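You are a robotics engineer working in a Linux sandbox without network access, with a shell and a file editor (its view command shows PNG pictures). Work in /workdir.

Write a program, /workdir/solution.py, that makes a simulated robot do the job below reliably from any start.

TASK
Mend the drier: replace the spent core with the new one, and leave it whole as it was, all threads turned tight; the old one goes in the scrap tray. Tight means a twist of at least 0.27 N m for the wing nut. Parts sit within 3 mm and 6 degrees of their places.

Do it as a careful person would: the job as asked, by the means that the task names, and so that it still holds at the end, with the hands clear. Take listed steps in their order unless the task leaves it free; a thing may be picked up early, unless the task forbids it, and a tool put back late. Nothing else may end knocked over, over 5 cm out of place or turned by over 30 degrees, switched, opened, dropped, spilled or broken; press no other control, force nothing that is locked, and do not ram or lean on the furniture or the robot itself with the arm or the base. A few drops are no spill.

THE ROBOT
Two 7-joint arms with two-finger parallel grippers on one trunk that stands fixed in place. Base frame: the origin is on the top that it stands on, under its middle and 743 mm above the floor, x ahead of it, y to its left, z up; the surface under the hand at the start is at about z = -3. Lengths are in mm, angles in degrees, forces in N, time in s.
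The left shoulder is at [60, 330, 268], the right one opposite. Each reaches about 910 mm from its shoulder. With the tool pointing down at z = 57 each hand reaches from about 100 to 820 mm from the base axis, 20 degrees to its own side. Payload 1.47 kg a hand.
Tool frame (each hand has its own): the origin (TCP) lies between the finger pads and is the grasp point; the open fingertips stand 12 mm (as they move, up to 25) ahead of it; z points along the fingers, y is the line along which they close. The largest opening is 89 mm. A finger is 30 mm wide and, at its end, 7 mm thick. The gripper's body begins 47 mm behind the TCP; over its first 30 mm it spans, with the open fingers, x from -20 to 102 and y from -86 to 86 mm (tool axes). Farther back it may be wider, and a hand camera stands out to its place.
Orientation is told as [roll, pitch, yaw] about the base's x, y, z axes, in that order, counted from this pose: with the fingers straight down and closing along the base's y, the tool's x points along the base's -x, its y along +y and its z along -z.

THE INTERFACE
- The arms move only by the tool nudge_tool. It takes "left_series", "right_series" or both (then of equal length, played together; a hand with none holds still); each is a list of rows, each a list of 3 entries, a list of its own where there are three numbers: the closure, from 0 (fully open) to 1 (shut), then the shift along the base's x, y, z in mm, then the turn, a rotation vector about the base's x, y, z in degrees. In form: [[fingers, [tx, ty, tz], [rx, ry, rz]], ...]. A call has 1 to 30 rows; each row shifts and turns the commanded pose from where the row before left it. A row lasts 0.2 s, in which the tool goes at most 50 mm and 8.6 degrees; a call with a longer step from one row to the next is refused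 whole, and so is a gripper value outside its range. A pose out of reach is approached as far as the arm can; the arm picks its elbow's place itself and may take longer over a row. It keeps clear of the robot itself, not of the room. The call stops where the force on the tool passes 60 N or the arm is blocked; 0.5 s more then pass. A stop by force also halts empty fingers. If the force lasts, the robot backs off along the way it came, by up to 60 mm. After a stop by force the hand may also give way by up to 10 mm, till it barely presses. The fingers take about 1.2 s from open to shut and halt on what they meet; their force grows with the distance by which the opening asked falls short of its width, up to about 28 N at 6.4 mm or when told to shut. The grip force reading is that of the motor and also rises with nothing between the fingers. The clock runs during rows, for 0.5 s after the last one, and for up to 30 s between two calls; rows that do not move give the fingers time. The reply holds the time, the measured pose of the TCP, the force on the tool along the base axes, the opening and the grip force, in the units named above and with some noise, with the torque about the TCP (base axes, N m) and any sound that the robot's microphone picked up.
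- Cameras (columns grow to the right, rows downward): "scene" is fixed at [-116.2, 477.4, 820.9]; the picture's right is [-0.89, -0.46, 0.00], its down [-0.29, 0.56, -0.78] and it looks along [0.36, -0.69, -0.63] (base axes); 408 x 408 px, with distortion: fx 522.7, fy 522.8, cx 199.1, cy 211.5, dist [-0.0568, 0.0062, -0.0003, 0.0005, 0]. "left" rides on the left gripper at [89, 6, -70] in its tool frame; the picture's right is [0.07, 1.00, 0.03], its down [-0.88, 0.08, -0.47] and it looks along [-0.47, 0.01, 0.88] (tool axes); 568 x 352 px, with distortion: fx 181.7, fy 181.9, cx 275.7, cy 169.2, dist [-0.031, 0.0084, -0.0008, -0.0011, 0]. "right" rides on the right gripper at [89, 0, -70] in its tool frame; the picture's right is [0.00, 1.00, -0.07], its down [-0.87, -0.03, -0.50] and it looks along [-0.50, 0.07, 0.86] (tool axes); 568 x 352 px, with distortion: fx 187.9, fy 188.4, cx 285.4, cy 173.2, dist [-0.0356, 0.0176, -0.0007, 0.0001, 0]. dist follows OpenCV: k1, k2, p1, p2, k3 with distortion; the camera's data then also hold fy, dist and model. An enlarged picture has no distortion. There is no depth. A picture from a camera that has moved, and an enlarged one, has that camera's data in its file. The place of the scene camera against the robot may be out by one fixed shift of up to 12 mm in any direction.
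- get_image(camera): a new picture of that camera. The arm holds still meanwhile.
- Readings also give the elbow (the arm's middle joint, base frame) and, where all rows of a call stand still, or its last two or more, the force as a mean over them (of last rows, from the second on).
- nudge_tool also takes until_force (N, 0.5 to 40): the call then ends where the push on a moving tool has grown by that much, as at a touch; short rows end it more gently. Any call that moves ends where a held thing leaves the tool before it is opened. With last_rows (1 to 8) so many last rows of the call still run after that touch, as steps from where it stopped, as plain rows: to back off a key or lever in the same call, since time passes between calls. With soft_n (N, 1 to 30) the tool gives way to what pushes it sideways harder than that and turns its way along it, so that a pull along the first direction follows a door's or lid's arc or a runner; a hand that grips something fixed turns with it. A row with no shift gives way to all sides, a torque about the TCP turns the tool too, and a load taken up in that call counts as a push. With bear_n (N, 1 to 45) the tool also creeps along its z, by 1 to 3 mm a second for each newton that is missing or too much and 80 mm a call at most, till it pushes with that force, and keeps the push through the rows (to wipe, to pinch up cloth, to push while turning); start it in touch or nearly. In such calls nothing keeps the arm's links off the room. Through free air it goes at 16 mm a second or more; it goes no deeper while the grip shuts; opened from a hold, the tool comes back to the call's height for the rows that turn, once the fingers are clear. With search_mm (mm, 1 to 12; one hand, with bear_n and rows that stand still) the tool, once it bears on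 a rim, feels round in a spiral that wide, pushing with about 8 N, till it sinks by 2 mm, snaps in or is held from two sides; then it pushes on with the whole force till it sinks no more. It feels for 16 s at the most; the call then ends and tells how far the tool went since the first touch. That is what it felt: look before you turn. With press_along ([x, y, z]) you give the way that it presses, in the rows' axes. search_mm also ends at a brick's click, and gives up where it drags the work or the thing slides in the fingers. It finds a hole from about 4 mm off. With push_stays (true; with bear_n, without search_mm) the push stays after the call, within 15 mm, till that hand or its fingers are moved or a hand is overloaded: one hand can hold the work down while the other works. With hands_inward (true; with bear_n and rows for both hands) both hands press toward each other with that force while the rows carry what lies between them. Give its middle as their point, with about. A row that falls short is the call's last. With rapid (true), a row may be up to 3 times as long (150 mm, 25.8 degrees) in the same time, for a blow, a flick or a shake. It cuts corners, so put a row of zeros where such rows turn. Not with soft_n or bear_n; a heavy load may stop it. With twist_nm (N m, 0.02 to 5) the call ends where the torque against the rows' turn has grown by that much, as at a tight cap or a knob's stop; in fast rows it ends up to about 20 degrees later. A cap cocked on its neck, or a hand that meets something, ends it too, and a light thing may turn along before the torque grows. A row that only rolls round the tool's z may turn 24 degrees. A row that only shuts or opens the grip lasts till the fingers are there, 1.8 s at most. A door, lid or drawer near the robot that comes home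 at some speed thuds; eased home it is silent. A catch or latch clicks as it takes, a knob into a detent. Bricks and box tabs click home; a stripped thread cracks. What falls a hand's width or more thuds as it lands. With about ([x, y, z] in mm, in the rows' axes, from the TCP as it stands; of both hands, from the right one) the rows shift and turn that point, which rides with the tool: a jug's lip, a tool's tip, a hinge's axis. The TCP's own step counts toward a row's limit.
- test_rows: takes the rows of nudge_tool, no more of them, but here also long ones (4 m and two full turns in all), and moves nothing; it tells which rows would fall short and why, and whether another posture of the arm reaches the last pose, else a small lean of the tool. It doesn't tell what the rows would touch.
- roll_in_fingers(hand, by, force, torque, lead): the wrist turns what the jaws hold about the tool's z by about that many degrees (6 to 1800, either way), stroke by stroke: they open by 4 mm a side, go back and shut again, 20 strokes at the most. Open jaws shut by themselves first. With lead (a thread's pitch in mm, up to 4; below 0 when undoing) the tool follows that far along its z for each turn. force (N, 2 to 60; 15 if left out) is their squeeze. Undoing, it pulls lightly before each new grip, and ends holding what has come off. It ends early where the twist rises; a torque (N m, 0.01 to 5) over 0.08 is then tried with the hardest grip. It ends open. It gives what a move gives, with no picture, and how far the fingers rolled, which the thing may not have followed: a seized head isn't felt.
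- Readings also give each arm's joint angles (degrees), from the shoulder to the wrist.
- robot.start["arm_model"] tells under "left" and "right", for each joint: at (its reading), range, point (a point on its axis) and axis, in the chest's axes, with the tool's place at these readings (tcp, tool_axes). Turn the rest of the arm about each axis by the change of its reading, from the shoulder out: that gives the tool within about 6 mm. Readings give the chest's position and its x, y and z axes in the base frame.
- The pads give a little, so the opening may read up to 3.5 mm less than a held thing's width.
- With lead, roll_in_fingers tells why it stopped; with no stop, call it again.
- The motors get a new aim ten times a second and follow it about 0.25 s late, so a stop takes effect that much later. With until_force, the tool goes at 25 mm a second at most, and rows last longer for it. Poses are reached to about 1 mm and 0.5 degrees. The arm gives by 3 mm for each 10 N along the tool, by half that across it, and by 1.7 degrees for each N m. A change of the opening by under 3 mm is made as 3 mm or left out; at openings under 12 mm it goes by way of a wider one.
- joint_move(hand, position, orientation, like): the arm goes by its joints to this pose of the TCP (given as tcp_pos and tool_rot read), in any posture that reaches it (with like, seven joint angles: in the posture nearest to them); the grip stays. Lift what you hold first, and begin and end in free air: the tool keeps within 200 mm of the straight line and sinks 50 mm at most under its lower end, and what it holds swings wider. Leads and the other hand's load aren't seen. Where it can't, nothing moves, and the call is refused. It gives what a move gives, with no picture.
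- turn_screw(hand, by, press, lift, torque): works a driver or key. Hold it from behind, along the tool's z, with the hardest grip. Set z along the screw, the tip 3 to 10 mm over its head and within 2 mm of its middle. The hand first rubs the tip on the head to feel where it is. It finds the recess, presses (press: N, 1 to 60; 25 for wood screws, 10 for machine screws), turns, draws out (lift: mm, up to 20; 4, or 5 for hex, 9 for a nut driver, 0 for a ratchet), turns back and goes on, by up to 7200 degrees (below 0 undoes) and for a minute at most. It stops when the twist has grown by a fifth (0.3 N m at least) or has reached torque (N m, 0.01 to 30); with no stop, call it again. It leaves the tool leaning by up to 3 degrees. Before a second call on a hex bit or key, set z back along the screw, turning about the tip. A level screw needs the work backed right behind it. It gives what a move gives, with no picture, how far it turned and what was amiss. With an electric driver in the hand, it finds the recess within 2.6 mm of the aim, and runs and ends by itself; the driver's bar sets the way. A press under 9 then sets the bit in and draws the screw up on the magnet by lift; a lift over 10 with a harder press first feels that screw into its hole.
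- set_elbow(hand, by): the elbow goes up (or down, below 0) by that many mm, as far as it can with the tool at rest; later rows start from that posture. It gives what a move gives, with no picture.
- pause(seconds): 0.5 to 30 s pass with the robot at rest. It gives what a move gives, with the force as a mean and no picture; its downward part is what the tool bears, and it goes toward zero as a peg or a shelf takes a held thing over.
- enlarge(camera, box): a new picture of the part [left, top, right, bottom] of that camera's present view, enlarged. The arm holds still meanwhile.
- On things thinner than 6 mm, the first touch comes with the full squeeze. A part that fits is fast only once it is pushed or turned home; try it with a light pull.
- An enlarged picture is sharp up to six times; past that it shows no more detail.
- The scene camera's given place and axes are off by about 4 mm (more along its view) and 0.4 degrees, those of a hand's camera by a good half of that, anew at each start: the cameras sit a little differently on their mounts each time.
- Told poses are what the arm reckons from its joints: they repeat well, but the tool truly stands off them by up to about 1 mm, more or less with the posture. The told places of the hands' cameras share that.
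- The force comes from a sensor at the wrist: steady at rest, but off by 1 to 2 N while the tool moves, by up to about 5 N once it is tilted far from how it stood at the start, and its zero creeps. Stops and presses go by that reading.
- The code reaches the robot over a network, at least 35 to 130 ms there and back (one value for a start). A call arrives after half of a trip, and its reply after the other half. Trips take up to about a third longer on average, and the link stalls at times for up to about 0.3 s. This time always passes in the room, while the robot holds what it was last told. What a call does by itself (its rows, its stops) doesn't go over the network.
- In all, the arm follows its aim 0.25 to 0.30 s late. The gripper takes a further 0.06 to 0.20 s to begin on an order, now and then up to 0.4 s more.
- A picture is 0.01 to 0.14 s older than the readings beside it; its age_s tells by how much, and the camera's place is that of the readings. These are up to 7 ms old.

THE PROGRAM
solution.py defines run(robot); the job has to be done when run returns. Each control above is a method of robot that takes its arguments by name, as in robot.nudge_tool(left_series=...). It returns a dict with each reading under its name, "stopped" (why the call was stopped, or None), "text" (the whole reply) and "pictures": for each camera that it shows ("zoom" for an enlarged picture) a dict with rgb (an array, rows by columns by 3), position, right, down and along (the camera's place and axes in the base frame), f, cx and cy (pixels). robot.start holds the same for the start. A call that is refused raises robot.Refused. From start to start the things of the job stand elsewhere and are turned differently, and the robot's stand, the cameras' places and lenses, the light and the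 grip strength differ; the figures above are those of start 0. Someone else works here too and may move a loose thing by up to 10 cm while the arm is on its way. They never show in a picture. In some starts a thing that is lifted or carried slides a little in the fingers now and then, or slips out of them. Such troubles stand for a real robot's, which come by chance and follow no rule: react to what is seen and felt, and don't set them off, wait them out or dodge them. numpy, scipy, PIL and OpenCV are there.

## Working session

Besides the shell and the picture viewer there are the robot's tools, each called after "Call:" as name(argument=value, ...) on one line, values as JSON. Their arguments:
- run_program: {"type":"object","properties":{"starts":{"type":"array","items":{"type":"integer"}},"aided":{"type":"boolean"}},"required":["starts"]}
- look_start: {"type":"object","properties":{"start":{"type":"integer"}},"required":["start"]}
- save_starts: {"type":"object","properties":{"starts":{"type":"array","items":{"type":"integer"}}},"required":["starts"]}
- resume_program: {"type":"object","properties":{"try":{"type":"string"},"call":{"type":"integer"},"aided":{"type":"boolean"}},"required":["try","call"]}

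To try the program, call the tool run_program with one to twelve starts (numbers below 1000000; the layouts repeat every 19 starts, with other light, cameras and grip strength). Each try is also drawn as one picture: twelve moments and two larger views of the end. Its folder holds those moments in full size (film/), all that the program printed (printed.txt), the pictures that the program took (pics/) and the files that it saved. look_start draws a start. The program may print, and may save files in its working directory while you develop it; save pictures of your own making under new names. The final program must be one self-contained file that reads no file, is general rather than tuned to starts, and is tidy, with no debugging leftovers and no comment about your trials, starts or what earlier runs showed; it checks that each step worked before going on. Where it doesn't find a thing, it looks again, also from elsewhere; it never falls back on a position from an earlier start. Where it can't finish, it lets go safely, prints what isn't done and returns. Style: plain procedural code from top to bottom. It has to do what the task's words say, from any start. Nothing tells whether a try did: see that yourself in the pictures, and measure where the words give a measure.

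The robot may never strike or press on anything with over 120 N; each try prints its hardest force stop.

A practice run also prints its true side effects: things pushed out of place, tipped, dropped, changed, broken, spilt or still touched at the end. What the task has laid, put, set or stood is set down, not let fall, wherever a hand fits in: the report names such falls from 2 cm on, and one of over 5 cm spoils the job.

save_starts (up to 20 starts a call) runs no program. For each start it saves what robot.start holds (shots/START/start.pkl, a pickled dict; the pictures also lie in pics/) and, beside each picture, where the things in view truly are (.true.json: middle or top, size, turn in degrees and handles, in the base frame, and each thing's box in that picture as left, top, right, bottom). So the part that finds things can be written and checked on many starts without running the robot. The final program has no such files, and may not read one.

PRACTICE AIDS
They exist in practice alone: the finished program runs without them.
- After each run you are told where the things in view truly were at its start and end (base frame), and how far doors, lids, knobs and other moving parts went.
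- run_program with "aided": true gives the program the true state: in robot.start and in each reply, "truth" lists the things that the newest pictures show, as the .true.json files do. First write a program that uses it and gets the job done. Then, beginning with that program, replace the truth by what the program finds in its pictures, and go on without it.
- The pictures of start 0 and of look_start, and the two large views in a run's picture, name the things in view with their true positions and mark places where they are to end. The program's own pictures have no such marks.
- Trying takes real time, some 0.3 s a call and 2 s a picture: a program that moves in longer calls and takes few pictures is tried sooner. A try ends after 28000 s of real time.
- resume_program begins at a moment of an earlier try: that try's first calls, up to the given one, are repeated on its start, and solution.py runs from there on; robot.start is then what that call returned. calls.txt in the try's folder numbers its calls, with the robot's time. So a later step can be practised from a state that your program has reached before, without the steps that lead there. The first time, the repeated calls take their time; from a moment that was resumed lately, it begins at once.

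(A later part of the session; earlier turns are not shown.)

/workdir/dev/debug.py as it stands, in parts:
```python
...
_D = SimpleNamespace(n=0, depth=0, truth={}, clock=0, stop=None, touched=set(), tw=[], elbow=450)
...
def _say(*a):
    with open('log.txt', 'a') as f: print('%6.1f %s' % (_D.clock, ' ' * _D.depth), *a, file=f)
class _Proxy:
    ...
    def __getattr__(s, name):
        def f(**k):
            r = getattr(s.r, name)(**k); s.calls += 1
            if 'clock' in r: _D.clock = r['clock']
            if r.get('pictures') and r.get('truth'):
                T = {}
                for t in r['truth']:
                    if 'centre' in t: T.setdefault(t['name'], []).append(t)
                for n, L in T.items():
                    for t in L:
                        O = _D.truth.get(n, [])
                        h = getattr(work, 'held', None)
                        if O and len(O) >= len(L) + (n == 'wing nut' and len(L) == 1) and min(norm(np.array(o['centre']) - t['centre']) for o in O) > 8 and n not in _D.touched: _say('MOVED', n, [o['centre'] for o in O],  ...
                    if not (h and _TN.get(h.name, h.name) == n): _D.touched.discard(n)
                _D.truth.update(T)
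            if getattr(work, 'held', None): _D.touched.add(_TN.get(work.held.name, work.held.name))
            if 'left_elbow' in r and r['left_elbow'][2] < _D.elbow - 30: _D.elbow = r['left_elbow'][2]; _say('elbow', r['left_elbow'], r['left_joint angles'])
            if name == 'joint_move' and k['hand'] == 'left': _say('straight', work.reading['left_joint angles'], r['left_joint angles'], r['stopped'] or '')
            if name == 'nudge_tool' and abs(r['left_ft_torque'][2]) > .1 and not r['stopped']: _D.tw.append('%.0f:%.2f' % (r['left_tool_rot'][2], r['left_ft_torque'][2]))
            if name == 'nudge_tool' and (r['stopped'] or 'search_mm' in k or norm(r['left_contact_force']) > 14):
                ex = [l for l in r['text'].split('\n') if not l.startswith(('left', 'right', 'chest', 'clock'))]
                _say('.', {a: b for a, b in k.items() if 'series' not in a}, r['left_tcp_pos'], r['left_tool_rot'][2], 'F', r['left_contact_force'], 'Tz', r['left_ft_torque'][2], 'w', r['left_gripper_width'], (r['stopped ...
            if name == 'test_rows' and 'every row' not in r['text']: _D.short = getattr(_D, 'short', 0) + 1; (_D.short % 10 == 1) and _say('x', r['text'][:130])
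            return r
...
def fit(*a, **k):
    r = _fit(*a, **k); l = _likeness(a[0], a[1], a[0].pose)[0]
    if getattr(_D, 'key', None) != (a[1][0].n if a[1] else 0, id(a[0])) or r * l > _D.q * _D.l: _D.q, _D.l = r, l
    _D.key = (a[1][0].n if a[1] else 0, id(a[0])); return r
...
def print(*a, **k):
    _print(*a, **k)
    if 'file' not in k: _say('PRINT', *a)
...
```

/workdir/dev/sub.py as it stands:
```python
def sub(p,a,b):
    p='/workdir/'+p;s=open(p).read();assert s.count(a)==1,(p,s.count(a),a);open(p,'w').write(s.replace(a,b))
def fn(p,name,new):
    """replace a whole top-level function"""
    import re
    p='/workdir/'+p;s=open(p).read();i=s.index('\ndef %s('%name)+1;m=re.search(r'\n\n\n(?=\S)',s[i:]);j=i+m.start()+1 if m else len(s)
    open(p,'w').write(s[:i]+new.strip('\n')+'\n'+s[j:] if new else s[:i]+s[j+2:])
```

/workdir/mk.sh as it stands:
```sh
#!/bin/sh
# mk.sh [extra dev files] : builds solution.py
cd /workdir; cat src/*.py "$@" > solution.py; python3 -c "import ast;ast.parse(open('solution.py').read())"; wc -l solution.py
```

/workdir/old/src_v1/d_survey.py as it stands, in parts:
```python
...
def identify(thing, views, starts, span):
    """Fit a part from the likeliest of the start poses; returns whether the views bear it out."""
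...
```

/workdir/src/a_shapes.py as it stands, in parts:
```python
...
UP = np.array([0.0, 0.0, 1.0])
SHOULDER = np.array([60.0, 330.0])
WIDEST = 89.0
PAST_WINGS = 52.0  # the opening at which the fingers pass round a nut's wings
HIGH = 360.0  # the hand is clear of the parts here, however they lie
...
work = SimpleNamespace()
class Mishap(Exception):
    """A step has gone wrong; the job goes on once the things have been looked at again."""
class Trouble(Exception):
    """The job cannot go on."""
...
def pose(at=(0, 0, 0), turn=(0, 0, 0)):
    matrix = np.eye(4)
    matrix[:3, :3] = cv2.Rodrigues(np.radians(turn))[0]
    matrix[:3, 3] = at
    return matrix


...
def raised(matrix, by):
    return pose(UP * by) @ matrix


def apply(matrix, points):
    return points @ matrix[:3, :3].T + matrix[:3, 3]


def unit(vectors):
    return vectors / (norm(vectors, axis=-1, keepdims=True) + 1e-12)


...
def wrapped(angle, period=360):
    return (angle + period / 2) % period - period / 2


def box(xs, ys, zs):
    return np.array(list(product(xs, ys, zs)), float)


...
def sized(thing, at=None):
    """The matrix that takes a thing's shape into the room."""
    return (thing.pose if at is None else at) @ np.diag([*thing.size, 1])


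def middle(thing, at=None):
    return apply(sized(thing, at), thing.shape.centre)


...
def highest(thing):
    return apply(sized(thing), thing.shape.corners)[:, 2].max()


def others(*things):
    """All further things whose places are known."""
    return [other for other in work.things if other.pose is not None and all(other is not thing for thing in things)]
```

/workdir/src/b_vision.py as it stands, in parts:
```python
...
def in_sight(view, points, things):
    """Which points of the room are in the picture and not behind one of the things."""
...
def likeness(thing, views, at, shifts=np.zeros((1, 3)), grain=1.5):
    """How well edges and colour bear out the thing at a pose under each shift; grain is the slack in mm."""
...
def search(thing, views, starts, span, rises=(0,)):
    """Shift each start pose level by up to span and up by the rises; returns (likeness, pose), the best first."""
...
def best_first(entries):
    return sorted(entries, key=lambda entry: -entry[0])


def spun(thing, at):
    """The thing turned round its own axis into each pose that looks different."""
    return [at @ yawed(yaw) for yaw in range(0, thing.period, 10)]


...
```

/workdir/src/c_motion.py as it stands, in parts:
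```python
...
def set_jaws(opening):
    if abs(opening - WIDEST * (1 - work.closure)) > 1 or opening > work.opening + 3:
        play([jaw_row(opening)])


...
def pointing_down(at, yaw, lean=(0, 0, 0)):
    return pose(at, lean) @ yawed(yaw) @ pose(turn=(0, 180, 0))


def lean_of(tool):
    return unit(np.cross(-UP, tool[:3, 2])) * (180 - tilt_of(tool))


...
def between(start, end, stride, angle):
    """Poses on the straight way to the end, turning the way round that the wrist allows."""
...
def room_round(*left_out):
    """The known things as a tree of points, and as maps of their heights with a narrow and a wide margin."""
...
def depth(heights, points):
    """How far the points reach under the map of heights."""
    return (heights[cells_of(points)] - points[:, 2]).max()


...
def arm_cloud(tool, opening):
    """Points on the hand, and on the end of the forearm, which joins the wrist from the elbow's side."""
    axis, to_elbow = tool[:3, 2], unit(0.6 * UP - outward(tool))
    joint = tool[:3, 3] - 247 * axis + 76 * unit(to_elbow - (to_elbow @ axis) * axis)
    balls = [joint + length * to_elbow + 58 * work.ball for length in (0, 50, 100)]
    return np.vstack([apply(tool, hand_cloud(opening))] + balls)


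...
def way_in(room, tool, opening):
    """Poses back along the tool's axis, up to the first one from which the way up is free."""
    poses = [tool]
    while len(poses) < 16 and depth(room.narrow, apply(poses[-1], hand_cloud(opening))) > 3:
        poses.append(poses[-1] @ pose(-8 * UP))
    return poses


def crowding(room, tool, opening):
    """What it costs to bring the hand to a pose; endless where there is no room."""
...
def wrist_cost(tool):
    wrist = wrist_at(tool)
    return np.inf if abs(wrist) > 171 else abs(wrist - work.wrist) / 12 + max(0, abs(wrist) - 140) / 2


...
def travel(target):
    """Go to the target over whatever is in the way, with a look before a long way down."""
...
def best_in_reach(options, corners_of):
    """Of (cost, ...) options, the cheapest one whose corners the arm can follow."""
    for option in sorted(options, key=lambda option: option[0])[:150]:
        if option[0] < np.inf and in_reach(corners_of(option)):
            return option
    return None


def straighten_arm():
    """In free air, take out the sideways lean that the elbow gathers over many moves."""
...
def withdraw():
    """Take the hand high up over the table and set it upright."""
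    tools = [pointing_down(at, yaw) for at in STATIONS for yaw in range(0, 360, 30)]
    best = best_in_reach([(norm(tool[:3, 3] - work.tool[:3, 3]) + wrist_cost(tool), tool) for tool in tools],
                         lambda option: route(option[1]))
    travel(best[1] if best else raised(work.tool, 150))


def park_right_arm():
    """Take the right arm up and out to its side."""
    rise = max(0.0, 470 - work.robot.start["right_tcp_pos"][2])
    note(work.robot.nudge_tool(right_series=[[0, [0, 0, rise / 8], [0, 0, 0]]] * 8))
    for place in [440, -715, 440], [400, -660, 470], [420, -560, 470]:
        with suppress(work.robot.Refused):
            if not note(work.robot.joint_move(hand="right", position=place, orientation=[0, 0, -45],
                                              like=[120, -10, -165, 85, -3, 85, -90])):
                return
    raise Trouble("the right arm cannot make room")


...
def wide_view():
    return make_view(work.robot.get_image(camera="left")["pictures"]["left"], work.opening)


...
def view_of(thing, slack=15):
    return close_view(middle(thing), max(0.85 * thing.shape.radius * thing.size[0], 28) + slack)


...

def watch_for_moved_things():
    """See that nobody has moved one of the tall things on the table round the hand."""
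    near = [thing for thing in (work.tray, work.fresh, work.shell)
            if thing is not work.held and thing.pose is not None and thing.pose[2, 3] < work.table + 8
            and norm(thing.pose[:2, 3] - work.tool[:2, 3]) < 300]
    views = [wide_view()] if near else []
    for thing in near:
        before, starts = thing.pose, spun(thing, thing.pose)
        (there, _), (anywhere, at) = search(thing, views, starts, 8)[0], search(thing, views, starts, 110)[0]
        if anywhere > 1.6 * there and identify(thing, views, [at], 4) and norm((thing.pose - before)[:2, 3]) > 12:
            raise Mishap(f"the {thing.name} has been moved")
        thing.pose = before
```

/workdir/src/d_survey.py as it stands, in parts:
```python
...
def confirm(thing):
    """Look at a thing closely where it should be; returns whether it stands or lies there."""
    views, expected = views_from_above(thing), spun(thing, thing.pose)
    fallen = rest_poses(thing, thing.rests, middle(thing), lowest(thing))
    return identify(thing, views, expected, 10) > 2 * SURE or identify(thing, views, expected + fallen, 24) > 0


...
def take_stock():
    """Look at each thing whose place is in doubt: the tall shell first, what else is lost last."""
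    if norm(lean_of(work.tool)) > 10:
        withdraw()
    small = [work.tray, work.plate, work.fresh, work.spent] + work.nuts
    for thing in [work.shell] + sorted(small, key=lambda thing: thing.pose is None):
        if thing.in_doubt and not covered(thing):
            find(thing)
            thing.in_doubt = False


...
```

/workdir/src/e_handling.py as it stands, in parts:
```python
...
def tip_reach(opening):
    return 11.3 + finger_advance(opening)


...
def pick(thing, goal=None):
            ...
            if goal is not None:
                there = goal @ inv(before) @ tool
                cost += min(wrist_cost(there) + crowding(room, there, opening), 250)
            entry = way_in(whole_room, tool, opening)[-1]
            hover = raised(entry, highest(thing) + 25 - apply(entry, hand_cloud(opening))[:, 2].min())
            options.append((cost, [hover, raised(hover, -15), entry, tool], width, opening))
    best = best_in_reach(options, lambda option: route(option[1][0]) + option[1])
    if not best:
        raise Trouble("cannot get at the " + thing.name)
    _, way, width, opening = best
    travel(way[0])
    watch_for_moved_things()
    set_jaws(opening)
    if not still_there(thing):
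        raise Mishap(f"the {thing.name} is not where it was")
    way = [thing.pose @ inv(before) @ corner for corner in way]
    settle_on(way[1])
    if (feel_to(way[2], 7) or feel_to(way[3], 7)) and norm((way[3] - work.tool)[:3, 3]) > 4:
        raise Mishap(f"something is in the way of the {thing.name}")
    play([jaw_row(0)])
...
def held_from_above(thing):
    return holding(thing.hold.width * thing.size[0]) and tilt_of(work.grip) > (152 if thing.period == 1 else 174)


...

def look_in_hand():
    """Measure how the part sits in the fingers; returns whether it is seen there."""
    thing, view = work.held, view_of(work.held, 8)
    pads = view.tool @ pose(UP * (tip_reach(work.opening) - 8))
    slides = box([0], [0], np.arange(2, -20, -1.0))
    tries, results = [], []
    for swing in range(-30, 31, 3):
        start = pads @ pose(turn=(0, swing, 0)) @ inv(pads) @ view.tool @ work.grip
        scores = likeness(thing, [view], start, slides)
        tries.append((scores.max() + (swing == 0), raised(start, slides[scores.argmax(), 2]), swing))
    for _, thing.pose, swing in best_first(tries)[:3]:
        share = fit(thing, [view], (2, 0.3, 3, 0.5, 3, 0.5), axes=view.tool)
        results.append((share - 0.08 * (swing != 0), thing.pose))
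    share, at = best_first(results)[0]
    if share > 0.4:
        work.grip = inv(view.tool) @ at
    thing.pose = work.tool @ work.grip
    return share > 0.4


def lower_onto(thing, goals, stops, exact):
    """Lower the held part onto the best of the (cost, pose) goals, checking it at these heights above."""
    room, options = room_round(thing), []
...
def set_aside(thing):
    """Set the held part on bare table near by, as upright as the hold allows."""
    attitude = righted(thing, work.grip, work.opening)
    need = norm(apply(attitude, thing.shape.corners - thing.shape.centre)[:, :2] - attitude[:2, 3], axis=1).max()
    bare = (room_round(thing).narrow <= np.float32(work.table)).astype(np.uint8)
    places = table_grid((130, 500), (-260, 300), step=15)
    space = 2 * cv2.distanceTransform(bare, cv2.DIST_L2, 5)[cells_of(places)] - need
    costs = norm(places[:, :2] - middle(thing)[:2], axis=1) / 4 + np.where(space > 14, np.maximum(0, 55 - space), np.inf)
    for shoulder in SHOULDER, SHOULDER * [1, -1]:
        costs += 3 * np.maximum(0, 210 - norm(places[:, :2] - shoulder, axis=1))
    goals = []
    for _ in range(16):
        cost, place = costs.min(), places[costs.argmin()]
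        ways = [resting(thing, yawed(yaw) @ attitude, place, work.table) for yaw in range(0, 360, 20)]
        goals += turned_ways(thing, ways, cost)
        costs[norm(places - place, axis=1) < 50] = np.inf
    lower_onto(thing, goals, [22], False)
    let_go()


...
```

```bash
cd /workdir && grep -H "Mishap\|Stopped" runs/01[2-8]_start*/printed.txt | sed 's/runs.//; s/.printed.txt//' | cut -c1-130
```

```text
012_start190:Stopped: debug stop. Not done: find the things; take the wing nuts off; take the shell and the spring plate off; put 
012_start191:Stopped: debug stop. Not done: find the things; take the wing nuts off; take the shell and the spring plate off; put 
012_start192:Stopped: debug stop. Not done: find the things; take the wing nuts off; take the shell and the spring plate off; put 
012_start193:Stopped: debug stop. Not done: find the things; take the wing nuts off; take the shell and the spring plate off; put 
012_start194:Stopped: debug stop. Not done: find the things; take the wing nuts off; take the shell and the spring plate off; put 
012_start195:Stopped: debug stop. Not done: find the things; take the wing nuts off; take the shell and the spring plate off; put 
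012_start196:Stopped: debug stop. Not done: find the things; take the wing nuts off; take the shell and the spring plate off; put 
012_start197:Stopped: debug stop. Not done: find the things; take the wing nuts off; take the shell and the spring plate off; put 
012_start198:Stopped: debug stop. Not done: find the things; take the wing nuts off; take the shell and the spring plate off; put 
012_start199:Stopped: debug stop. Not done: find the things; take the wing nuts off; take the shell and the spring plate off; put 
012_start200:Stopped: debug stop. Not done: find the things; take the wing nuts off; take the shell and the spring plate off; put 
012_start201:Stopped: debug stop. Not done: find the things; take the wing nuts off; take the shell and the spring plate off; put 
013_start192:Stopped: cannot get at the shell. Not done: take the shell and the spring plate off; put the spent core in the scrap 
013_start200:Stopped: there is no room to turn the wing nut. Not done: take the wing nuts off; take the shell and the spring plate
013_start202:Stopped: the hand was stopped on its way: stopped in row 26 (left hand): the arm was blocked (forearm on something ou
013_start203:Stopped: cannot get at the spring plate. Not done: take the shell and the spring plate off; put the spent core in the
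013_start204:Stopped: the hand was stopped on its way: stopped in row 26 (left hand): the force on the tool passed its limit at 70
013_start205:Stopped: cannot get at the shell. Not done: take the shell and the spring plate off; put the spent core in the scrap 
013_start207:Stopped: cannot find the spring plate. Not done: take the shell and the spring plate off; put the spent core in the s
015_start200:Stopped: cannot find the new core. Not done: the whole job.
015_start201:Mishap: the wing nut has slipped.
015_start201:Mishap: the hand was stopped in row 1 (left hand): the held thing left the tool; the commanded pose is now the measur
015_start201:Mishap: the wing nut is not where it was.
015_start201:Mishap: the spring plate is not where it was.
015_start201:Mishap: the wing nut has slipped.
015_start202:Mishap: the spring plate has slipped.
017_start200:Mishap: the new core has been moved.
017_start200:Mishap: there is no room to set down the spent core.
017_start200:Mishap: there is no room to set down the spent core.
017_start200:Mishap: there is no room to set down the spent core.
017_start200:Mishap: there is no room to set down the spent core.
017_start200:Mishap: there is no room to set down the spent core.
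017_start200:Mishap: there is no room to set down the spent core.
017_start200:Mishap: there is no room to set down the spent core.
017_start200:Mishap: there is no room to set down the spent core.
017_start200:Mishap: there is no room to set down the spent core.
017_start200:Mishap: there is no room to set down the spent core.
017_start200:Mishap: there is no room to set down the spent core.
017_start200:Mishap: there is no room to set down the spent core.
017_start200:Mishap: there is no room to set down the spent core.
017_start200:Mishap: there is no room to set down the spent core.
017_start200:Stopped: the job does not get on. Not done: put the spent core in the scrap tray; put the new core in its place; put 
018_start196:Mishap: the wing nut has slipped.
018_start198:Mishap: the new core has been moved.
018_start198:Mishap: the new core has been moved.
018_start199:Mishap: the spring plate does not go into its place.
018_start200:Mishap: the new core has been moved.
018_start200:Mishap: the new core has been moved.
018_start207:Mishap: the wing nut is not where it was.
018_start207:Stopped: cannot find the wing nut. Not done: put a wing nut on; tighten a wing nut; put a wing nut on; tighten a wing
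```

```bash
cd /workdir && cp -r src old/src_v3 && cat > /tmp/p1.py <<'EOF'
exec(open('/workdir/dev/sub.py').read())
fn('src/c_motion.py','route','''
def ceiling(tool):
    """About how high the arm can lift the tool where it is."""
    wrist = apply(tool, -WRIST_BACK * UP)
    span = norm(wrist[:2] - SHOULDER) - WRIST_ASIDE
    return tool[2, 3] + 268 + np.sqrt(max(0, 620 ** 2 - span ** 2)) - wrist[2]


def route(target):
    """The corners of the way to a target: out, up, across, down and in."""
    room = room_round(work.held)
    start, end = (way_in(room, tool, work.opening)[-1] for tool in (work.tool, target))
    load = apply(sized(work.held, work.grip), work.held.shape.cloud) if work.held else np.zeros((1, 3))
    needs = [step[2, 3] + 18 + depth(room.wide, np.vstack([arm_cloud(step, work.opening), apply(step, load)]))
             for step in [start] + between(start, end, 10, 6)]
    far = norm(end[:2, 3] - start[:2, 3]) > 120 and not work.held
    level = max(*needs, end[2, 3], work.table + 190 * far)
    tops = np.array([max(tool[2, 3], min(level, ceiling(tool))) for tool in (start, end)])
    tops += max(0, (needs - np.linspace(*tops, len(needs))).max())
    return [start, raised(start, tops[0] - start[2, 3]), raised(end, tops[1] - end[2, 3]), end, target]
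''')
sub('src/c_motion.py','joint = tool[:3, 3] - 247 * axis + 76 * unit(','joint = tool[:3, 3] - WRIST_BACK * axis + WRIST_ASIDE * unit(')
sub('src/a_shapes.py','WIDEST = 89.0\n','WRIST_BACK, WRIST_ASIDE = 247.0, 76.0  # where the forearm ends, as seen from the TCP\nWIDEST = 89.0\n')
sub('src/c_motion.py','''def park_right_arm():''','''def ease_arm():
    """Leave a leaning or stretched posture, from which few ways lead on."""
    if norm(lean_of(work.tool)) > 10 or ceiling(work.tool) < work.table + 300:
        withdraw()


def park_right_arm():''')
sub('src/d_survey.py','''    if norm(lean_of(work.tool)) > 10:
        withdraw()
''','''    ease_arm()
''')
fn('src/c_motion.py','views_from_above','''
def share_in_sight(tool, thing):
    """How much of a thing the other things leave in sight from that pose of the tool."""
    probes = apply(sized(thing), thing.shape.cloud[::len(thing.shape.cloud) // 30])
    return in_sight(SimpleNamespace(tool=tool, lens=work.lens), probes, others(thing)).mean()


def views_from_above(thing, slack=15, least=0.0):
    """Two close views of a thing from sides that lie well apart, with the hand at least that high."""
    room, centre, views, options = room_round(), middle(thing), [], []
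    least = max(least, highest(thing) + 65, work.table + 115)
    for yaw, height, back in product(range(0, 360, 30), (0, 65, 155), (-70, 0, 80)):
        tool = pointing_down((*centre[:2], least + height), yaw) @ pose((back, 0, 0))
        sight = share_in_sight(tool, thing)
        if sight > 0.3:
            options.append((crowding(room, tool, WIDEST) + height / 4 + abs(back) / 2 - 150 * sight, tool, yaw))
    for _ in range(2):
        best = best_in_reach([(cost + wrist_cost(tool), tool, yaw) for cost, tool, yaw in options],
                             lambda option: route(option[1]))
        if best:
            travel(best[1])
            set_jaws(WIDEST)
            views.append(view_of(thing, slack))
            ease_arm()
            straighten_arm()
            options = [option for option in options if abs(wrapped(option[2] - best[2])) > 75]
    return views
''')
fn('src/c_motion.py','watch_for_moved_things','''
def watch_for_moved_things():
    """See that nobody has moved one of the tall things on the table round the hand."""
    near = [thing for thing in (work.tray, work.fresh, work.shell)
            if not thing.in_doubt and thing.pose[2, 3] < work.table + 8 and norm((thing.pose - work.tool)[:2, 3]) < 300]
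    views = [wide_view()] if near else []
    for thing in near:
        before, starts = thing.pose, spun(thing, thing.pose)
        (there, _), (anywhere, at) = search(thing, views, starts, 8)[0], search(thing, views, starts, 110)[0]
        if (anywhere > 1.6 * there and identify(thing, views, [at], 4)
                and norm((thing.pose - before)[:2, 3]) > 12 and share_in_sight(work.tool, thing) > 0.5):
            raise Mishap(f"the {thing.name} has been moved")
        thing.pose = before
''')
fn('src/e_handling.py','look_in_hand','''
def look_in_hand():
    """Measure how the part sits in the fingers; returns whether it is seen there."""
    thing, view = work.held, view_of(work.held, 8)
    pads = view.tool @ pose(UP * (tip_reach(work.opening) - 8))
    slides, hangs = box([0], [0], np.arange(2, -20, -1.0)), held_from_above(thing)
    tries, results = [], []
    for swing in range(-30, 31, 3):
        start = pads @ pose(turn=(0, swing, 0)) @ inv(pads) @ view.tool @ work.grip
        scores = likeness(thing, [view], start, slides)
        tries.append((scores.max() + (swing == 0), raised(start, slides[scores.argmax(), 2]), swing))
    for _, thing.pose, swing in best_first(tries)[:3]:
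        share = fit(thing, [view], (2, 0.3, 3, 0.5, 1 if hangs and not swing else 3, 0.5), axes=view.tool)
        results.append((share - 0.1 * (swing != 0), thing.pose))
        if hangs and results[0][0] > 0.35:
            break
    share, at = best_first(results)[0]
    if share > 0.35:
        work.grip = inv(view.tool) @ at
    thing.pose = work.tool @ work.grip
    return share > 0.35
''')
sub('src/e_handling.py','raise Trouble("cannot get at the " + thing.name)','raise Mishap("the hand cannot get at the " + thing.name)')
sub('src/e_handling.py','''    for shoulder in SHOULDER, SHOULDER * [1, -1]:
        costs += 3 * np.maximum(0, 210 - norm(places[:, :2] - shoulder, axis=1))
''','''    costs += np.maximum(0, abs(norm(places[:, :2] - SHOULDER, axis=1) - 410) - 125)
''')
EOF
python3 /tmp/p1.py && ./mk.sh dev/debug.py
```

```text
1744 solution.py
```

```bash
cd /workdir && for s in 015_start201 015_start202 018_start196; do echo $s; grep -B4 -A6 "has slipped" runs/$s/log.txt | sed 's/  */ /g' | cut -c1-190; done; ls runs/018_start196 | grep -v pkl
```

```text
015_start201
 93.5 identify -> True new core [ 96.3 -219.6 29.8] foot -7.9 yaw -2.0 tilt 0.6 | true [96, -220, 30] foot -8.0 yaw -114.0 tilt 0 v19-21 q 0.78 l 0.33 c52 cpu 0.1
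 99.7 identify -> True wing nut [ 242.4 -149.5 148.5] foot 137.0 yaw 152.8 tilt 0.2 | true [242, -150, 148] foot 136.0 yaw -27.0 tilt 0 v22-23 q 0.94 l 0.36 c58 cpu 0.3
 105.2 identify -> True wing nut [248.3 -39.6 147. ] foot 135.5 yaw 86.9 tilt 0.1 | true [249, -40, 146] foot 135.0 yaw -93.0 tilt 0 v24-25 q 0.91 l 0.36 c64 cpu 0.2
 110.1 straddle -> (180, np.float64(77.81016177728992)) wing nut [ 242.4 -149.2 148.5] foot 137.0 yaw 152.8 tilt 0.0 | true [242, -150, 148] foot 136.0 yaw -27.0 tilt 0 c68 cpu 0.2
 200.7 PRINT Mishap: the wing nut has slipped.
 201.9 . {} [385.2, -155.5, 214.3] -100.0 F [-0.2, -0.1, -0.7] Tz 0.01 w 0.0 the held thing left the tool; the comman 
 201.9 PRINT Mishap: the hand was stopped in row 1 (left hand): the held thing left the tool; the commanded pose is now the measured one.
 211.1 identify -> True shell [245.4 -94.5 97.4] foot 31.0 yaw 86.9 tilt 0.2 | true [245, -95, 95] foot 30.0 yaw -93.0 tilt 0 v26-27 q 0.89 l 0.29 c124 cpu 0.3
 219.1 identify -> True scrap tray [303.6 161. 10.3] foot -6.8 yaw -0.1 tilt 0.0 | true [304, 161, 10] foot -8.0 yaw -90.0 tilt 0 v29-30 q 0.90 l 0.41 c132 cpu 0.3
 235.5 identify -> True new core [ 96.4 -219.6 29.6] foot -8.1 yaw -2.0 tilt 0.7 | true [96, -220, 30] foot -8.0 yaw -114.0 tilt 0 v32-34 q 0.73 l 0.33 c143 cpu 0.1
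 242.2 identify -> True wing nut [248.6 -39.5 147. ] foot 135.5 yaw 87.0 tilt 0.2 | true [249, -40, 146] foot 135.0 yaw -93.0 tilt 0 v35-36 q 0.92 l 0.37 c149 cpu 0.3
--
1069.2 still_there -> True wing nut [383.8 -66.4 4.6] foot -6.9 yaw -119.4 tilt 0.3 | true [384, -67, 3] foot -8.0 yaw 60.0 tilt 0 v143-143 q 0.90 l 0.31 c685 cpu 0.1
1075.5 pick -> None wing nut [383.8 -66.4 4.6] foot -6.9 yaw -119.4 tilt 0.3 | true [384, -67, 3] foot -8.0 yaw 60.0 tilt 0 v141-143 c691 cpu 3.6
1075.5 tool [384.1 -65.9 31.7] yaw 61 lean [-0. 0.1] wrist -44 w 4.8
1077.5 . {} [384.0, -66.3, 156.2] 60.8 F [-0.5, 0.4, -0.5] Tz -0.01 w 0.0 the held thing left the tool; the comman 
1080.0 PRINT Mishap: the wing nut has slipped.
1088.8 identify -> True shell [245. -95.1 97.7] foot 31.2 yaw 86.7 tilt 0.5 | true [245, -95, 95] foot 29.0 yaw -94.0 tilt 1 v144-145 q 0.89 l 0.30 c701 cpu 0.4
1096.7 identify -> True scrap tray [303.7 160.9 10.4] foot -6.9 yaw -0.1 tilt 0.0 | true [304, 161, 10] foot -8.0 yaw -90.0 tilt 0 v147-148 q 0.91 l 0.40 c709 cpu 0.4
1102.2 identify -> True spent core [304.6 161.4 33.8] foot -3.9 yaw 90.4 tilt 0.2 | true [305, 161, 34] foot -4.0 yaw -90.0 tilt 0 v149-150 q 0.79 l 0.40 c715 cpu 0.1
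1110.0 identify -> True wing nut [ 242.4 -149.6 146.5] foot 135.0 yaw -121.4 tilt 0.3 | true [242, -150, 146] foot 134.0 yaw -122.0 tilt 0 v151-152 q 0.91 l 0.37 c721 cpu 0.2
1152.3 identify -> True wing nut [383.8 -67.4 3.6] foot -7.9 yaw 60.9 tilt 1.1 | true [384, -69, 3] foot -8.0 yaw 61.0 tilt 0 v157-158 q 0.89 l 0.33 c736 cpu 2.9
1161.3 identify -> True wing nut [383.9 -67.7 3.1] foot -8.4 yaw 60.7 tilt 0.6 | true [384, -69, 3] foot -8.0 yaw 61.0 tilt 0 v159-160 q 0.78 l 0.37 c742 cpu 0.2
015_start202
 502.9 still_there -> True spring plate [175.5 39.5 10.7] foot -4.1 yaw 99.5 tilt 1.0 | true [175, 40, 12] foot -4.0 yaw -79.0 tilt 0 v62-62 q 0.79 l 0.33 c317 cpu 0.1
 507.6 pick -> None spring plate [175.5 39.5 10.7] foot -4.1 yaw 99.5 tilt 1.0 | true [175, 40, 12] foot -4.0 yaw -79.0 tilt 0 v60-62 c320 cpu 5.1
 507.6 tool [175.6 39.9 35.2] yaw -140 lean [-0.5 0.9] wrist 59 w 25.6
 509.9 . {} [175.3, 40.2, 162.8] -140.4 F [-0.7, 0.4, 0.2] Tz -0.01 w 0.0 the held thing left the tool; the comman 
 512.5 PRINT Mishap: the spring plate has slipped.
 520.6 identify -> True shell [ 146.7 -110.9 66.8] foot -3.4 yaw 79.8 tilt 0.1 | true [146, -111, 64] foot -4.0 yaw -100.0 tilt 0 v63-64 q 0.87 l 0.25 c330 cpu 0.3
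 531.6 identify -> True scrap tray [443.4 293.7 13.1] foot -2.6 yaw 26.8 tilt 0.0 | true [445, 299, 13] foot -4.0 yaw -63.0 tilt 0 v66-67 q 0.62 l 0.25 c338 cpu 0.4
 541.7 identify -> True new core [325.7 8.4 75.3] foot 35.4 yaw -56.3 tilt 1.1 | true [325, 8, 76] foot 36.0 yaw -25.0 tilt 0 v68-69 q 0.75 l 0.29 c344 cpu 0.1
 549.9 identify -> True spent core [444.8 299.8 39.5] foot -0.4 yaw 104.9 tilt 0.1 | true [444, 299, 40] foot 0.0 yaw -76.0 tilt 0 v71-72 q 0.82 l 0.39 c352 cpu 0.1
 559.2 identify -> True wing nut [ 369.6 -170.4 8.6] foot -3.6 yaw 60.3 tilt 0.1 | true [369, -170, 8] foot -4.0 yaw -120.0 tilt 0 v74-75 q 0.92 l 0.38 c360 cpu 0.2
 567.6 identify -> True wing nut [460.5 129.3 8.6] foot -3.5 yaw 80.1 tilt 0.2 | true [460, 129, 8] foot -4.0 yaw -100.0 tilt 0 v77-78 q 0.91 l 0.38 c368 cpu 0.2
018_start196
 677.5 still_there -> True wing nut [161.5 -34. 10.4] foot -2.3 yaw 60.4 tilt 0.0 | true [160, -33, 8] foot -4.0 yaw -120.0 tilt 0 v89-89 q 0.92 l 0.29 c449 cpu 0.1
 682.4 pick -> None wing nut [161.5 -34. 10.4] foot -2.3 yaw 60.4 tilt 0.0 | true [160, -33, 8] foot -4.0 yaw -120.0 tilt 0 v89-89 c453 cpu 4.0
 682.4 tool [161.5 -34. 36.2] yaw -120 lean [-0. 0.] wrist 139 w 5.2
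 684.4 . {} [161.5, -32.9, 143.2] -120.0 F [0.3, 0.2, -0.2] Tz 0.0 w 0.0 the held thing left the tool; the comman 
 688.3 PRINT Mishap: the wing nut has slipped.
 700.0 identify -> 0.26 shell [307. -6.6 112.2] foot 38.9 yaw 84.4 tilt 0.5 | true [307, -6, 108] foot 37.0 yaw -96.0 tilt 0 v90-91 q 0.91 l 0.29 c464 cpu 0.4
 708.1 identify -> 0.31 scrap tray [249.7 296. 16.5] foot -0.4 yaw 0.1 tilt 0.0 | true [249, 299, 14] foot -4.0 yaw -90.0 tilt 0 v92-93 q 0.82 l 0.38 c470 cpu 0.5
 714.5 straight [-17.5, -65.1, 28.7, 171.7, 27.2, 72.4, 106.8] [-4.2, -60.6, 15.2, 172.7, 14.4, 67.8, 117.8] 
 714.5 identify -> 0.32 spent core [251.6 295.1 42. ] foot 0.5 yaw 100.1 tilt 0.2 | true [251, 295, 41] foot 0.0 yaw -80.0 tilt 0 v94-95 q 0.85 l 0.37 c477 cpu 0.1
 721.2 straight [-1.7, -8.5, 29.5, 145.9, 6.2, 41.8, 112.6] [24.1, -7.4, 3.4, 146.0, 0.6, 41.5, 116.8] 
 724.4 identify -> 0.28 wing nut [391.6 156.8 9.5] foot -3.2 yaw 59.6 tilt 0.4 | true [391, 157, 8] foot -4.0 yaw -121.0 tilt 0 v97-98 q 0.80 l 0.35 c486 cpu 0.2
calls.txt
film
film.png
log.txt
pics
printed.txt
solution.py
```

```bash
cd /workdir && cat > /tmp/p2.py <<'EOF'
exec(open('/workdir/dev/sub.py').read())
sub('src/e_handling.py','''    costs += np.maximum(0, abs(norm(places[:, :2] - SHOULDER, axis=1) - 410) - 125)
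''','''    costs += np.maximum(0, abs(norm(places[:, :2] - SHOULDER, axis=1) - 410) - 125)
    costs += np.maximum(0, 250 - norm(places[:, :2] - SHOULDER * [1, -1], axis=1))
''')
import pickle
plan={1:[('shell',1,'across',0.9)],2:[('shell',2,'rise',60)],4:[('spent core',1,'across',0.6)],6:[('new core',1,'across',0.4)],
7:[('spring plate',1,'across',0.8),('spent core',1,'rise',50)],8:[('new core',1,'across',0.93)],9:[('shell',1,'rise',90),('wing nut',3,'across',0.9)],
12:[('spring plate',1,'rise',40),('spring plate',2,'across',0.85)],14:[('shell',2,'across',0.7)],15:[('wing nut',1,'across',0.15),('new core',1,'rise',90)],16:[('spent core',1,'across',0.2),('shell',2,'rise',160)]}
T={}
for s,p in plan.items():
    st=pickle.load(open('/workdir/shots/%d/start.pkl'%s,'rb'));T[tuple(st['left_tcp_pos'])+tuple(st['right_tcp_pos'])]=p
open('/workdir/dev/drop.py','w').write('''

# ======== deliberate drops (development only)
_PLANS = %r
_D.picks = {}; _D.plan = None; _D.armed = None
_pick0 = pick
def pick(thing, goal=None):
    r = _pick0(thing, goal)
    if _D.plan is None:
        key = np.r_[work.robot.start['left_tcp_pos'], work.robot.start['right_tcp_pos']]
        _D.plan = sum([p for k, p in _PLANS.items() if norm(key - k) < 3], [])
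    return r
_take_hold0 = take_hold
def take_hold(thing):
    _take_hold0(thing); _D.at = work.tool[:3, 3].copy()
_lower0 = lower_onto
def lower_onto(thing, *a):
    if _D.plan is None:
        key = np.r_[work.robot.start['left_tcp_pos'], work.robot.start['right_tcp_pos']]
        _D.plan = sum([p for k, p in _PLANS.items() if norm(key - k) < 3], [])
    n = _D.picks[thing.name] = _D.picks.get(thing.name, 0) + 1
    _D.armed = ([p for p in _D.plan if p[:2] == (thing.name, n)] + [None])[0]
    try: return _lower0(thing, *a)
    finally: _D.armed = None
_getattr0 = _Proxy.__getattr__
def _getattr(s, name):
    f = _getattr0(s, name)
    if name != 'nudge_tool' or not _D.armed or not work.held: return f
    def g(**k):
        rows = k['left_series']; P = work.tool[:3, 3] + np.cumsum([r[1] for r in rows], axis=0) - _D.at
        goal = (work.held.clues[-1] @ inv(work.grip))[:3, 3] - _D.at
        hit = np.flatnonzero(P[:, 2] >= _D.armed[3] if _D.armed[2] == 'rise' else norm(P[:, :2], axis=1) >= _D.armed[3] * norm(goal[:2]))
        if _D.armed[2] == 'rise' and not len(hit): hit = np.flatnonzero(norm(P[:, :2], axis=1) > 3)[:1] - 1
        if not len(hit): return f(**k)
        f(left_series=rows[:max(hit[0], 0) + 1]); _say('DROP', _D.armed, P[hit[0]] + _D.at); _D.armed = None
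        f(left_series=[[0, [0, 0, 0], [0, 0, 0]]]); f(left_series=[[0, [0, 0, 20], [0, 0, 0]]] * 2)
        return f(left_series=[[1, [0, 0, 0], [0, 0, 0]]])
    return g
_Proxy.__getattr__ = _getattr
''' % T)
print(T)
EOF
python3 /tmp/p2.py && ./mk.sh dev/debug.py dev/drop.py
```

```text
{(391.0, -23.3, 365.2, 365.6, -429.9, 421.3): [('shell', 1, 'across', 0.9)], (373.0, 118.9, 374.5, 352.5, -170.8, 432.0): [('shell', 2, 'rise', 60)], (373.4, 118.4, 406.3, 333.4, -205.7, 452.6): [('spent core', 1, 'across', 0.6)], (362.5, 148.4, 411.7, 362.2, -147.1, 394.1): [('new core', 1, 'across', 0.4)], (317.1, 42.2, 391.1, 379.6, -264.0, 360.3): [('spring plate', 1, 'across', 0.8), ('spent core', 1, 'rise', 50)], (455.7, 77.5, 383.8, 342.5, -191.2, 352.3): [('new core', 1, 'across', 0.93)], (385.3, 69.9, 439.4, 335.3, -319.4, 372.0): [('shell', 1, 'rise', 90), ('wing nut', 3, 'across', 0.9)], (353.7, 169.0, 424.4, 373.5, -116.9, 364.5): [('spring plate', 1, 'rise', 40), ('spring plate', 2, 'across', 0.85)], (379.4, 94.1, 343.9, 326.2, -216.1, 375.5): [('shell', 2, 'across', 0.7)], (318.1, 40.4, 415.7, 292.4, -260.9, 442.8): [('wing nut', 1, 'across', 0.15), ('new core', 1, 'rise', 90)], (384.3, 77.6, 374.6, 317.3, -228.9, 385.6): [('spent core', 1, 'across', 0.2), ('shell', 2, 'rise', 160)]}
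1784 solution.py
```

Call:
run_program(starts=[1,2,4,6,7,8,9,12,14,15,16,207], aided=true)

```text
start 1: the program ran to its end; ended at 1322 s after 815 calls; force stops 0; side effects: none; picture: runs/019_start1/film.png
truly, at the start (base frame, mm): new core middle [63.0, -168.0, 39.0], turned -174.0 degrees; drier shell middle [167.0, -75.0, 110.0], turned -84.0 degrees; wing nut middle [161.0, -15.0, 167.0], turned -84.0 degrees; wing nut middle [173.0, -135.0, 167.0], turned -84.0 degrees; scrap tray top [312.0, 83.0, 1.0], turned -92.0 degrees; leaflet middle [433.0, -306.0, 126.0], turned -80.0 degrees; scrap tray middle [312.0, 83.0, 15.0], turned -92.0 degrees
truly, at the end (base frame, mm): drier shell middle [166.0, -76.0, 110.0], turned 96.0 degrees; wing nut middle [161.0, -15.0, 167.0], turned 37.0 degrees; wing nut middle [173.0, -135.0, 167.0], turned 163.0 degrees; spent core middle [314.0, 14.0, 43.0], turned -80.0 degrees; scrap tray top [314.0, 18.0, 1.0], turned -75.0 degrees; leaflet middle [434.0, -309.0, 126.0], turned -79.0 degrees; scrap tray middle [314.0, 18.0, 15.0], turned -75.0 degrees
Mishap: the shell has slipped.
The drier is mended.

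start 2: the program ran to its end; ended at 1300 s after 794 calls; force stops 0; side effects: none; picture: runs/019_start2/film.png
truly, at the start (base frame, mm): new core middle [382.0, -66.0, 36.0], turned 81.0 degrees; drier shell middle [266.0, -28.0, 109.0], turned -97.0 degrees; wing nut middle [273.0, 33.0, 166.0], turned -97.0 degrees; wing nut middle [259.0, -89.0, 166.0], turned -97.0 degrees; scrap tray top [356.0, 223.0, -2.0], turned -102.0 degrees; scrap tray middle [356.0, 223.0, 11.0], turned -102.0 degrees
truly, at the end (base frame, mm): drier shell middle [265.0, -29.0, 109.0], turned 83.0 degrees; wing nut middle [273.0, 33.0, 166.0], turned -3.0 degrees; wing nut middle [259.0, -89.0, 166.0], turned -38.0 degrees; spent core middle [357.0, 221.0, 40.0], turned -81.0 degrees; scrap tray top [356.0, 223.0, -2.0], turned -102.0 degrees; leaflet middle [436.0, -455.0, 123.0], turned -81.0 degrees
Mishap: the shell has slipped.
Mishap: the wing nut is not where it was.
The drier is mended.

start 4: the program ran to its end; ended at 1333 s after 858 calls; force stops 0; side effects: svc spent was dropped, not set down; picture: runs/019_start4/film.png
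truly, at the start (base frame, mm): new core middle [450.0, 45.0, 33.0], turned 167.0 degrees; drier shell middle [335.0, -53.0, 103.0], turned -86.0 degrees; wing nut middle [331.0, 7.0, 160.0], turned 7.0 degrees; wing nut middle [340.0, -113.0, 160.0], turned -86.0 degrees; scrap tray top [228.0, 129.0, -5.0], turned -40.0 degrees; scrap tray middle [228.0, 129.0, 9.0], turned -40.0 degrees
truly, at the end (base frame, mm): drier shell middle [336.0, -53.0, 103.0], turned -86.0 degrees; wing nut middle [331.0, 7.0, 160.0], turned 165.0 degrees; wing nut middle [340.0, -113.0, 160.0], turned -128.0 degrees; spent core middle [536.0, 91.0, 18.0], turned -81.0 degrees; scrap tray top [209.0, 144.0, -5.0], turned -33.0 degrees; scrap tray middle [209.0, 144.0, 10.0], turned -33.0 degrees
Mishap: the spent core has slipped.
The drier is mended.

start 6: the program ran to its end; ended at 1031 s after 753 calls; force stops 0; side effects: svc core broken; picture: runs/019_start6/film.png
truly, at the start (base frame, mm): new core middle [260.0, -168.0, 37.0], turned 17.0 degrees; drier shell middle [306.0, -5.0, 108.0], turned -96.0 degrees; wing nut middle [312.0, 55.0, 165.0], turned -96.0 degrees; wing nut middle [300.0, -65.0, 166.0], turned -81.0 degrees; scrap tray top [249.0, 299.0, 0.0], turned -90.0 degrees; leaflet middle [542.0, -288.0, 126.0], turned -90.0 degrees; scrap tray middle [249.0, 299.0, 14.0], turned -90.0 degrees
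truly, at the end (base frame, mm): spring plate middle [175.0, 55.0, 12.0], turned -100.0 degrees; drier shell middle [490.0, 39.0, 67.0], turned -80.0 degrees; wing nut middle [385.0, 160.0, 8.0], turned -120.0 degrees; wing nut middle [160.0, -36.0, 8.0], turned 60.0 degrees; spent core middle [250.0, 299.0, 41.0], turned -80.0 degrees; scrap tray top [249.0, 299.0, 0.0], turned -90.0 degrees; scrap tray middle [249.0, 299.0, 14.0], turned -90.0 degrees
Mishap: the new core has been moved.
Mishap: the new core has slipped.
Stopped: cannot find the new core. Not done: put the new core in its place; put the spring plate in its place; put the shell in its place; put a wing nut on; tighten a wing nut; put a wing nut on; tighten a wing nut.

start 7: the program ran to its end; ended at 1143 s after 730 calls; force stops 0; side effects: none; picture: runs/019_start7/film.png
truly, at the start (base frame, mm): new core middle [124.0, -155.0, 38.0], turned 23.0 degrees; drier shell middle [275.0, -88.0, 108.0], turned -90.0 degrees; wing nut middle [275.0, -29.0, 166.0], turned 35.0 degrees; wing nut middle [275.0, -148.0, 164.0], turned -90.0 degrees; scrap tray top [199.0, 151.0, 1.0], turned -137.0 degrees; leaflet middle [506.0, -259.0, 133.0], turned -100.0 degrees; scrap tray middle [199.0, 151.0, 14.0], turned -137.0 degrees
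truly, at the end (base frame, mm): drier shell middle [276.0, -89.0, 108.0], turned -90.0 degrees; wing nut middle [275.0, -29.0, 164.0], turned -82.0 degrees; wing nut middle [275.0, -148.0, 164.0], turned -93.0 degrees; spent core middle [198.0, 149.0, 42.0], turned -77.0 degrees; scrap tray top [199.0, 151.0, 1.0], turned -137.0 degrees
Mishap: the spring plate has slipped.
Mishap: the spent core has slipped.
The drier is mended.

start 8: the program ran to its end; ended at 1700 s after 1324 calls; force stops 0; side effects: none; picture: runs/019_start8/film.png
truly, at the start (base frame, mm): new core middle [201.0, -180.0, 30.0], turned -115.0 degrees; drier shell middle [303.0, -58.0, 97.0], turned -97.0 degrees; wing nut middle [310.0, -2.0, 151.0], turned -158.0 degrees; wing nut middle [296.0, -115.0, 152.0], turned 122.0 degrees; scrap tray top [396.0, 208.0, -5.0], turned -101.0 degrees; scrap tray middle [396.0, 208.0, 8.0], turned -101.0 degrees; leaflet middle [431.0, -481.0, 118.0], turned -115.0 degrees
truly, at the end (base frame, mm): new core middle [114.0, -134.0, 16.0], turned -51.0 degrees; spring plate middle [416.0, 54.0, 7.0], turned -80.0 degrees; drier shell middle [146.0, 53.0, 58.0], turned -100.0 degrees; wing nut middle [460.0, -22.0, 3.0], turned -22.0 degrees; wing nut middle [49.0, -33.0, -1.0], turned -109.0 degrees; spent core middle [397.0, 211.0, 34.0], turned -84.0 degrees; scrap tray top [396.0, 208.0, -5.0], turned -101.0 degrees; scrap tray middle [396.0, 208.0, 8.0], turned -101.0 degrees; leaflet middle [431.0, -481.0, 118.0], turned -115.0 degrees
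Mishap: the wing nut has slipped.
Mishap: the wing nut has slipped.
Mishap: the new core has slipped.
Mishap: the hand cannot get at the wing nut.
Mishap: the hand cannot get at the wing nut.
Mishap: the hand cannot get at the wing nut.
Mishap: the hand cannot get at the wing nut.
Mishap: the hand cannot get at the wing nut.
Mishap: the hand cannot get at the wing nut.
Mishap: the hand cannot get at the wing nut.
Mishap: the hand cannot get at the wing nut.
Mishap: the hand cannot get at the wing nut.
Mishap: the hand cannot get at the wing nut.
Mishap: the hand cannot get at the wing nut.
Mishap: the hand cannot get at the wing nut.
Stopped: the job does not get on. Not done: set a wing nut aside; put the new core in its place; put the spring plate in its place; put the shell in its place; put a wing nut on; tighten a wing nut; put a wing nut on; tighten a wing nut.

start 9: the program ran to its end; ended at 1359 s after 1073 calls; force stops 0; side effects: none; picture: runs/019_start9/film.png
truly, at the start (base frame, mm): new core middle [83.0, -137.0, 38.0], turned 137.0 degrees; drier shell middle [245.0, -89.0, 108.0], turned -89.0 degrees; wing nut middle [244.0, -30.0, 164.0], turned -157.0 degrees; wing nut middle [245.0, -148.0, 163.0], turned -89.0 degrees; scrap tray top [213.0, 185.0, 1.0], turned -39.0 degrees; leaflet middle [466.0, -427.0, 132.0], turned -100.0 degrees
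truly, at the end (base frame, mm): drier shell middle [245.0, -90.0, 108.0], turned -89.0 degrees; wing nut middle [341.0, 70.0, 9.0], turned -120.0 degrees; spent core middle [214.0, 183.0, 42.0], turned -80.0 degrees; scrap tray top [213.0, 185.0, 1.0], turned -39.0 degrees
Mishap: the shell has slipped.
Mishap: the wing nut has slipped.
Stopped: cannot find the wing nut. Not done: put a wing nut on; tighten a wing nut; put a wing nut on; tighten a wing nut.

start 12: the program ran to its end; ended at 1561 s after 960 calls; force stops 0; side effects: none; picture: runs/019_start12/film.png
truly, at the start (base frame, mm): new core middle [445.0, 14.0, 36.0], turned 29.0 degrees; drier shell middle [325.0, 8.0, 104.0], turned -86.0 degrees; wing nut middle [321.0, 66.0, 158.0], turned -86.0 degrees; wing nut middle [329.0, -50.0, 159.0], turned -78.0 degrees; scrap tray top [445.0, 299.0, 0.0], turned -63.0 degrees; leaflet middle [534.0, -286.0, 123.0], turned -107.0 degrees; scrap tray middle [445.0, 299.0, 13.0], turned -63.0 degrees
truly, at the end (base frame, mm): drier shell middle [325.0, 7.0, 104.0], turned -86.0 degrees; wing nut middle [321.0, 66.0, 158.0], turned 142.0 degrees; wing nut middle [329.0, -50.0, 158.0], turned -70.0 degrees; spent core middle [213.0, 30.0, 22.0], turned -98.0 degrees; scrap tray top [445.0, 299.0, 0.0], turned -63.0 degrees
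Mishap: the spring plate has slipped.
Mishap: the spring plate has slipped.
Mishap: the fingers have missed the spring plate.
Mishap: the fingers have missed the spring plate.
The drier is mended.

start 14: the program ran to its end; ended at 1212 s after 580 calls; force stops 0; side effects: none; picture: runs/019_start14/film.png
truly, at the start (base frame, mm): new core middle [100.0, -42.0, 38.0], turned 151.0 degrees; drier shell middle [254.0, -97.0, 108.0], turned -92.0 degrees; wing nut middle [256.0, -37.0, 164.0], turned -92.0 degrees; wing nut middle [252.0, -156.0, 165.0], turned -69.0 degrees; scrap tray top [262.0, 138.0, 1.0], turned -106.0 degrees; leaflet middle [420.0, -275.0, 131.0], turned -93.0 degrees; scrap tray middle [262.0, 138.0, 14.0], turned -106.0 degrees
truly, at the end (base frame, mm): new core middle [253.0, -97.0, 79.0], turned -138.0 degrees; spring plate middle [252.0, -97.0, 128.0], turned -66.0 degrees; drier shell middle [452.0, 81.0, 31.0], turned -35.0 degrees; wing nut middle [161.0, 24.0, 9.0], turned -120.0 degrees; wing nut middle [852.0, -249.0, 5.0], turned -49.0 degrees; spent core middle [263.0, 137.0, 42.0], turned -80.0 degrees; scrap tray top [262.0, 138.0, 1.0], turned -106.0 degrees; scrap tray middle [262.0, 138.0, 14.0], turned -106.0 degrees
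Mishap: the shell has slipped.
Stopped: cannot find the wing nut. Not done: put the shell in its place; put a wing nut on; tighten a wing nut; put a wing nut on; tighten a wing nut.

start 15: the program ran to its end; ended at 1286 s after 837 calls; force stops 0; side effects: none; picture: runs/019_start15/film.png
truly, at the start (base frame, mm): new core middle [253.0, -313.0, 40.0], turned -24.0 degrees; drier shell middle [333.0, -104.0, 113.0], turned -85.0 degrees; wing nut middle [328.0, -43.0, 173.0], turned 106.0 degrees; wing nut middle [339.0, -166.0, 171.0], turned -85.0 degrees; scrap tray top [421.0, 125.0, 1.0], turned -99.0 degrees; scrap tray middle [421.0, 125.0, 14.0], turned -99.0 degrees; leaflet middle [522.0, -329.0, 121.0], turned -93.0 degrees
truly, at the end (base frame, mm): drier shell middle [333.0, -105.0, 113.0], turned -85.0 degrees; wing nut middle [328.0, -43.0, 171.0], turned 25.0 degrees; wing nut middle [339.0, -166.0, 171.0], turned 146.0 degrees; spent core middle [421.0, 121.0, 44.0], turned -80.0 degrees; scrap tray top [421.0, 125.0, 1.0], turned -99.0 degrees; scrap tray middle [421.0, 125.0, 14.0], turned -99.0 degrees
Mishap: the wing nut has slipped.
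Mishap: the new core has slipped.
The drier is mended.

start 16: the program ran to its end; ended at 869 s after 366 calls; force stops 0; side effects: none; picture: runs/019_start16/film.png
truly, at the start (base frame, mm): new core middle [259.0, -305.0, 35.0], turned -72.0 degrees; drier shell middle [275.0, -93.0, 108.0], turned -91.0 degrees; wing nut middle [277.0, -31.0, 168.0], turned -133.0 degrees; wing nut middle [274.0, -154.0, 165.0], turned -91.0 degrees; scrap tray top [334.0, 187.0, -3.0], turned -94.0 degrees; leaflet middle [533.0, -299.0, 130.0], turned -97.0 degrees; scrap tray middle [334.0, 187.0, 11.0], turned -94.0 degrees
truly, at the end (base frame, mm): new core middle [259.0, -305.0, 35.0], turned -72.0 degrees; drier shell middle [275.0, -93.0, 108.0], turned -91.0 degrees; wing nut middle [135.0, 265.0, 1.0], turned -36.0 degrees; wing nut middle [130.0, -81.0, 6.0], turned -120.0 degrees; scrap tray top [334.0, 187.0, -3.0], turned -94.0 degrees
Mishap: the wing nut has slipped.
Stopped: cannot find the wing nut. Not done: take a wing nut off; set the shell aside; set the spring plate aside; put the spent core in the scrap tray; put the new core in its place; put the spring plate in its place; put the shell in its place; put a wing nut on; tighten a wing nut; put a wing nut on; tighten a wing nut.

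start 207: the program ran to its end; ended at 1037 s after 654 calls; force stops 0; side effects: none; picture: runs/019_start207/film.png
truly, at the start (base frame, mm): new core middle [393.0, -138.0, 38.0], turned 68.0 degrees; drier shell middle [216.0, -118.0, 109.0], turned -85.0 degrees; wing nut middle [211.0, -58.0, 168.0], turned 124.0 degrees; wing nut middle [221.0, -179.0, 165.0], turned -85.0 degrees; scrap tray top [367.0, 108.0, 0.0], turned -59.0 degrees; scrap tray middle [367.0, 108.0, 14.0], turned -59.0 degrees
truly, at the end (base frame, mm): drier shell middle [216.0, -119.0, 109.0], turned -85.0 degrees; wing nut middle [211.0, -58.0, 166.0], turned -4.0 degrees; wing nut middle [221.0, -179.0, 165.0], turned 153.0 degrees; spent core middle [368.0, 107.0, 42.0], turned -81.0 degrees; scrap tray top [367.0, 108.0, 0.0], turned -59.0 degrees
The drier is mended.
```

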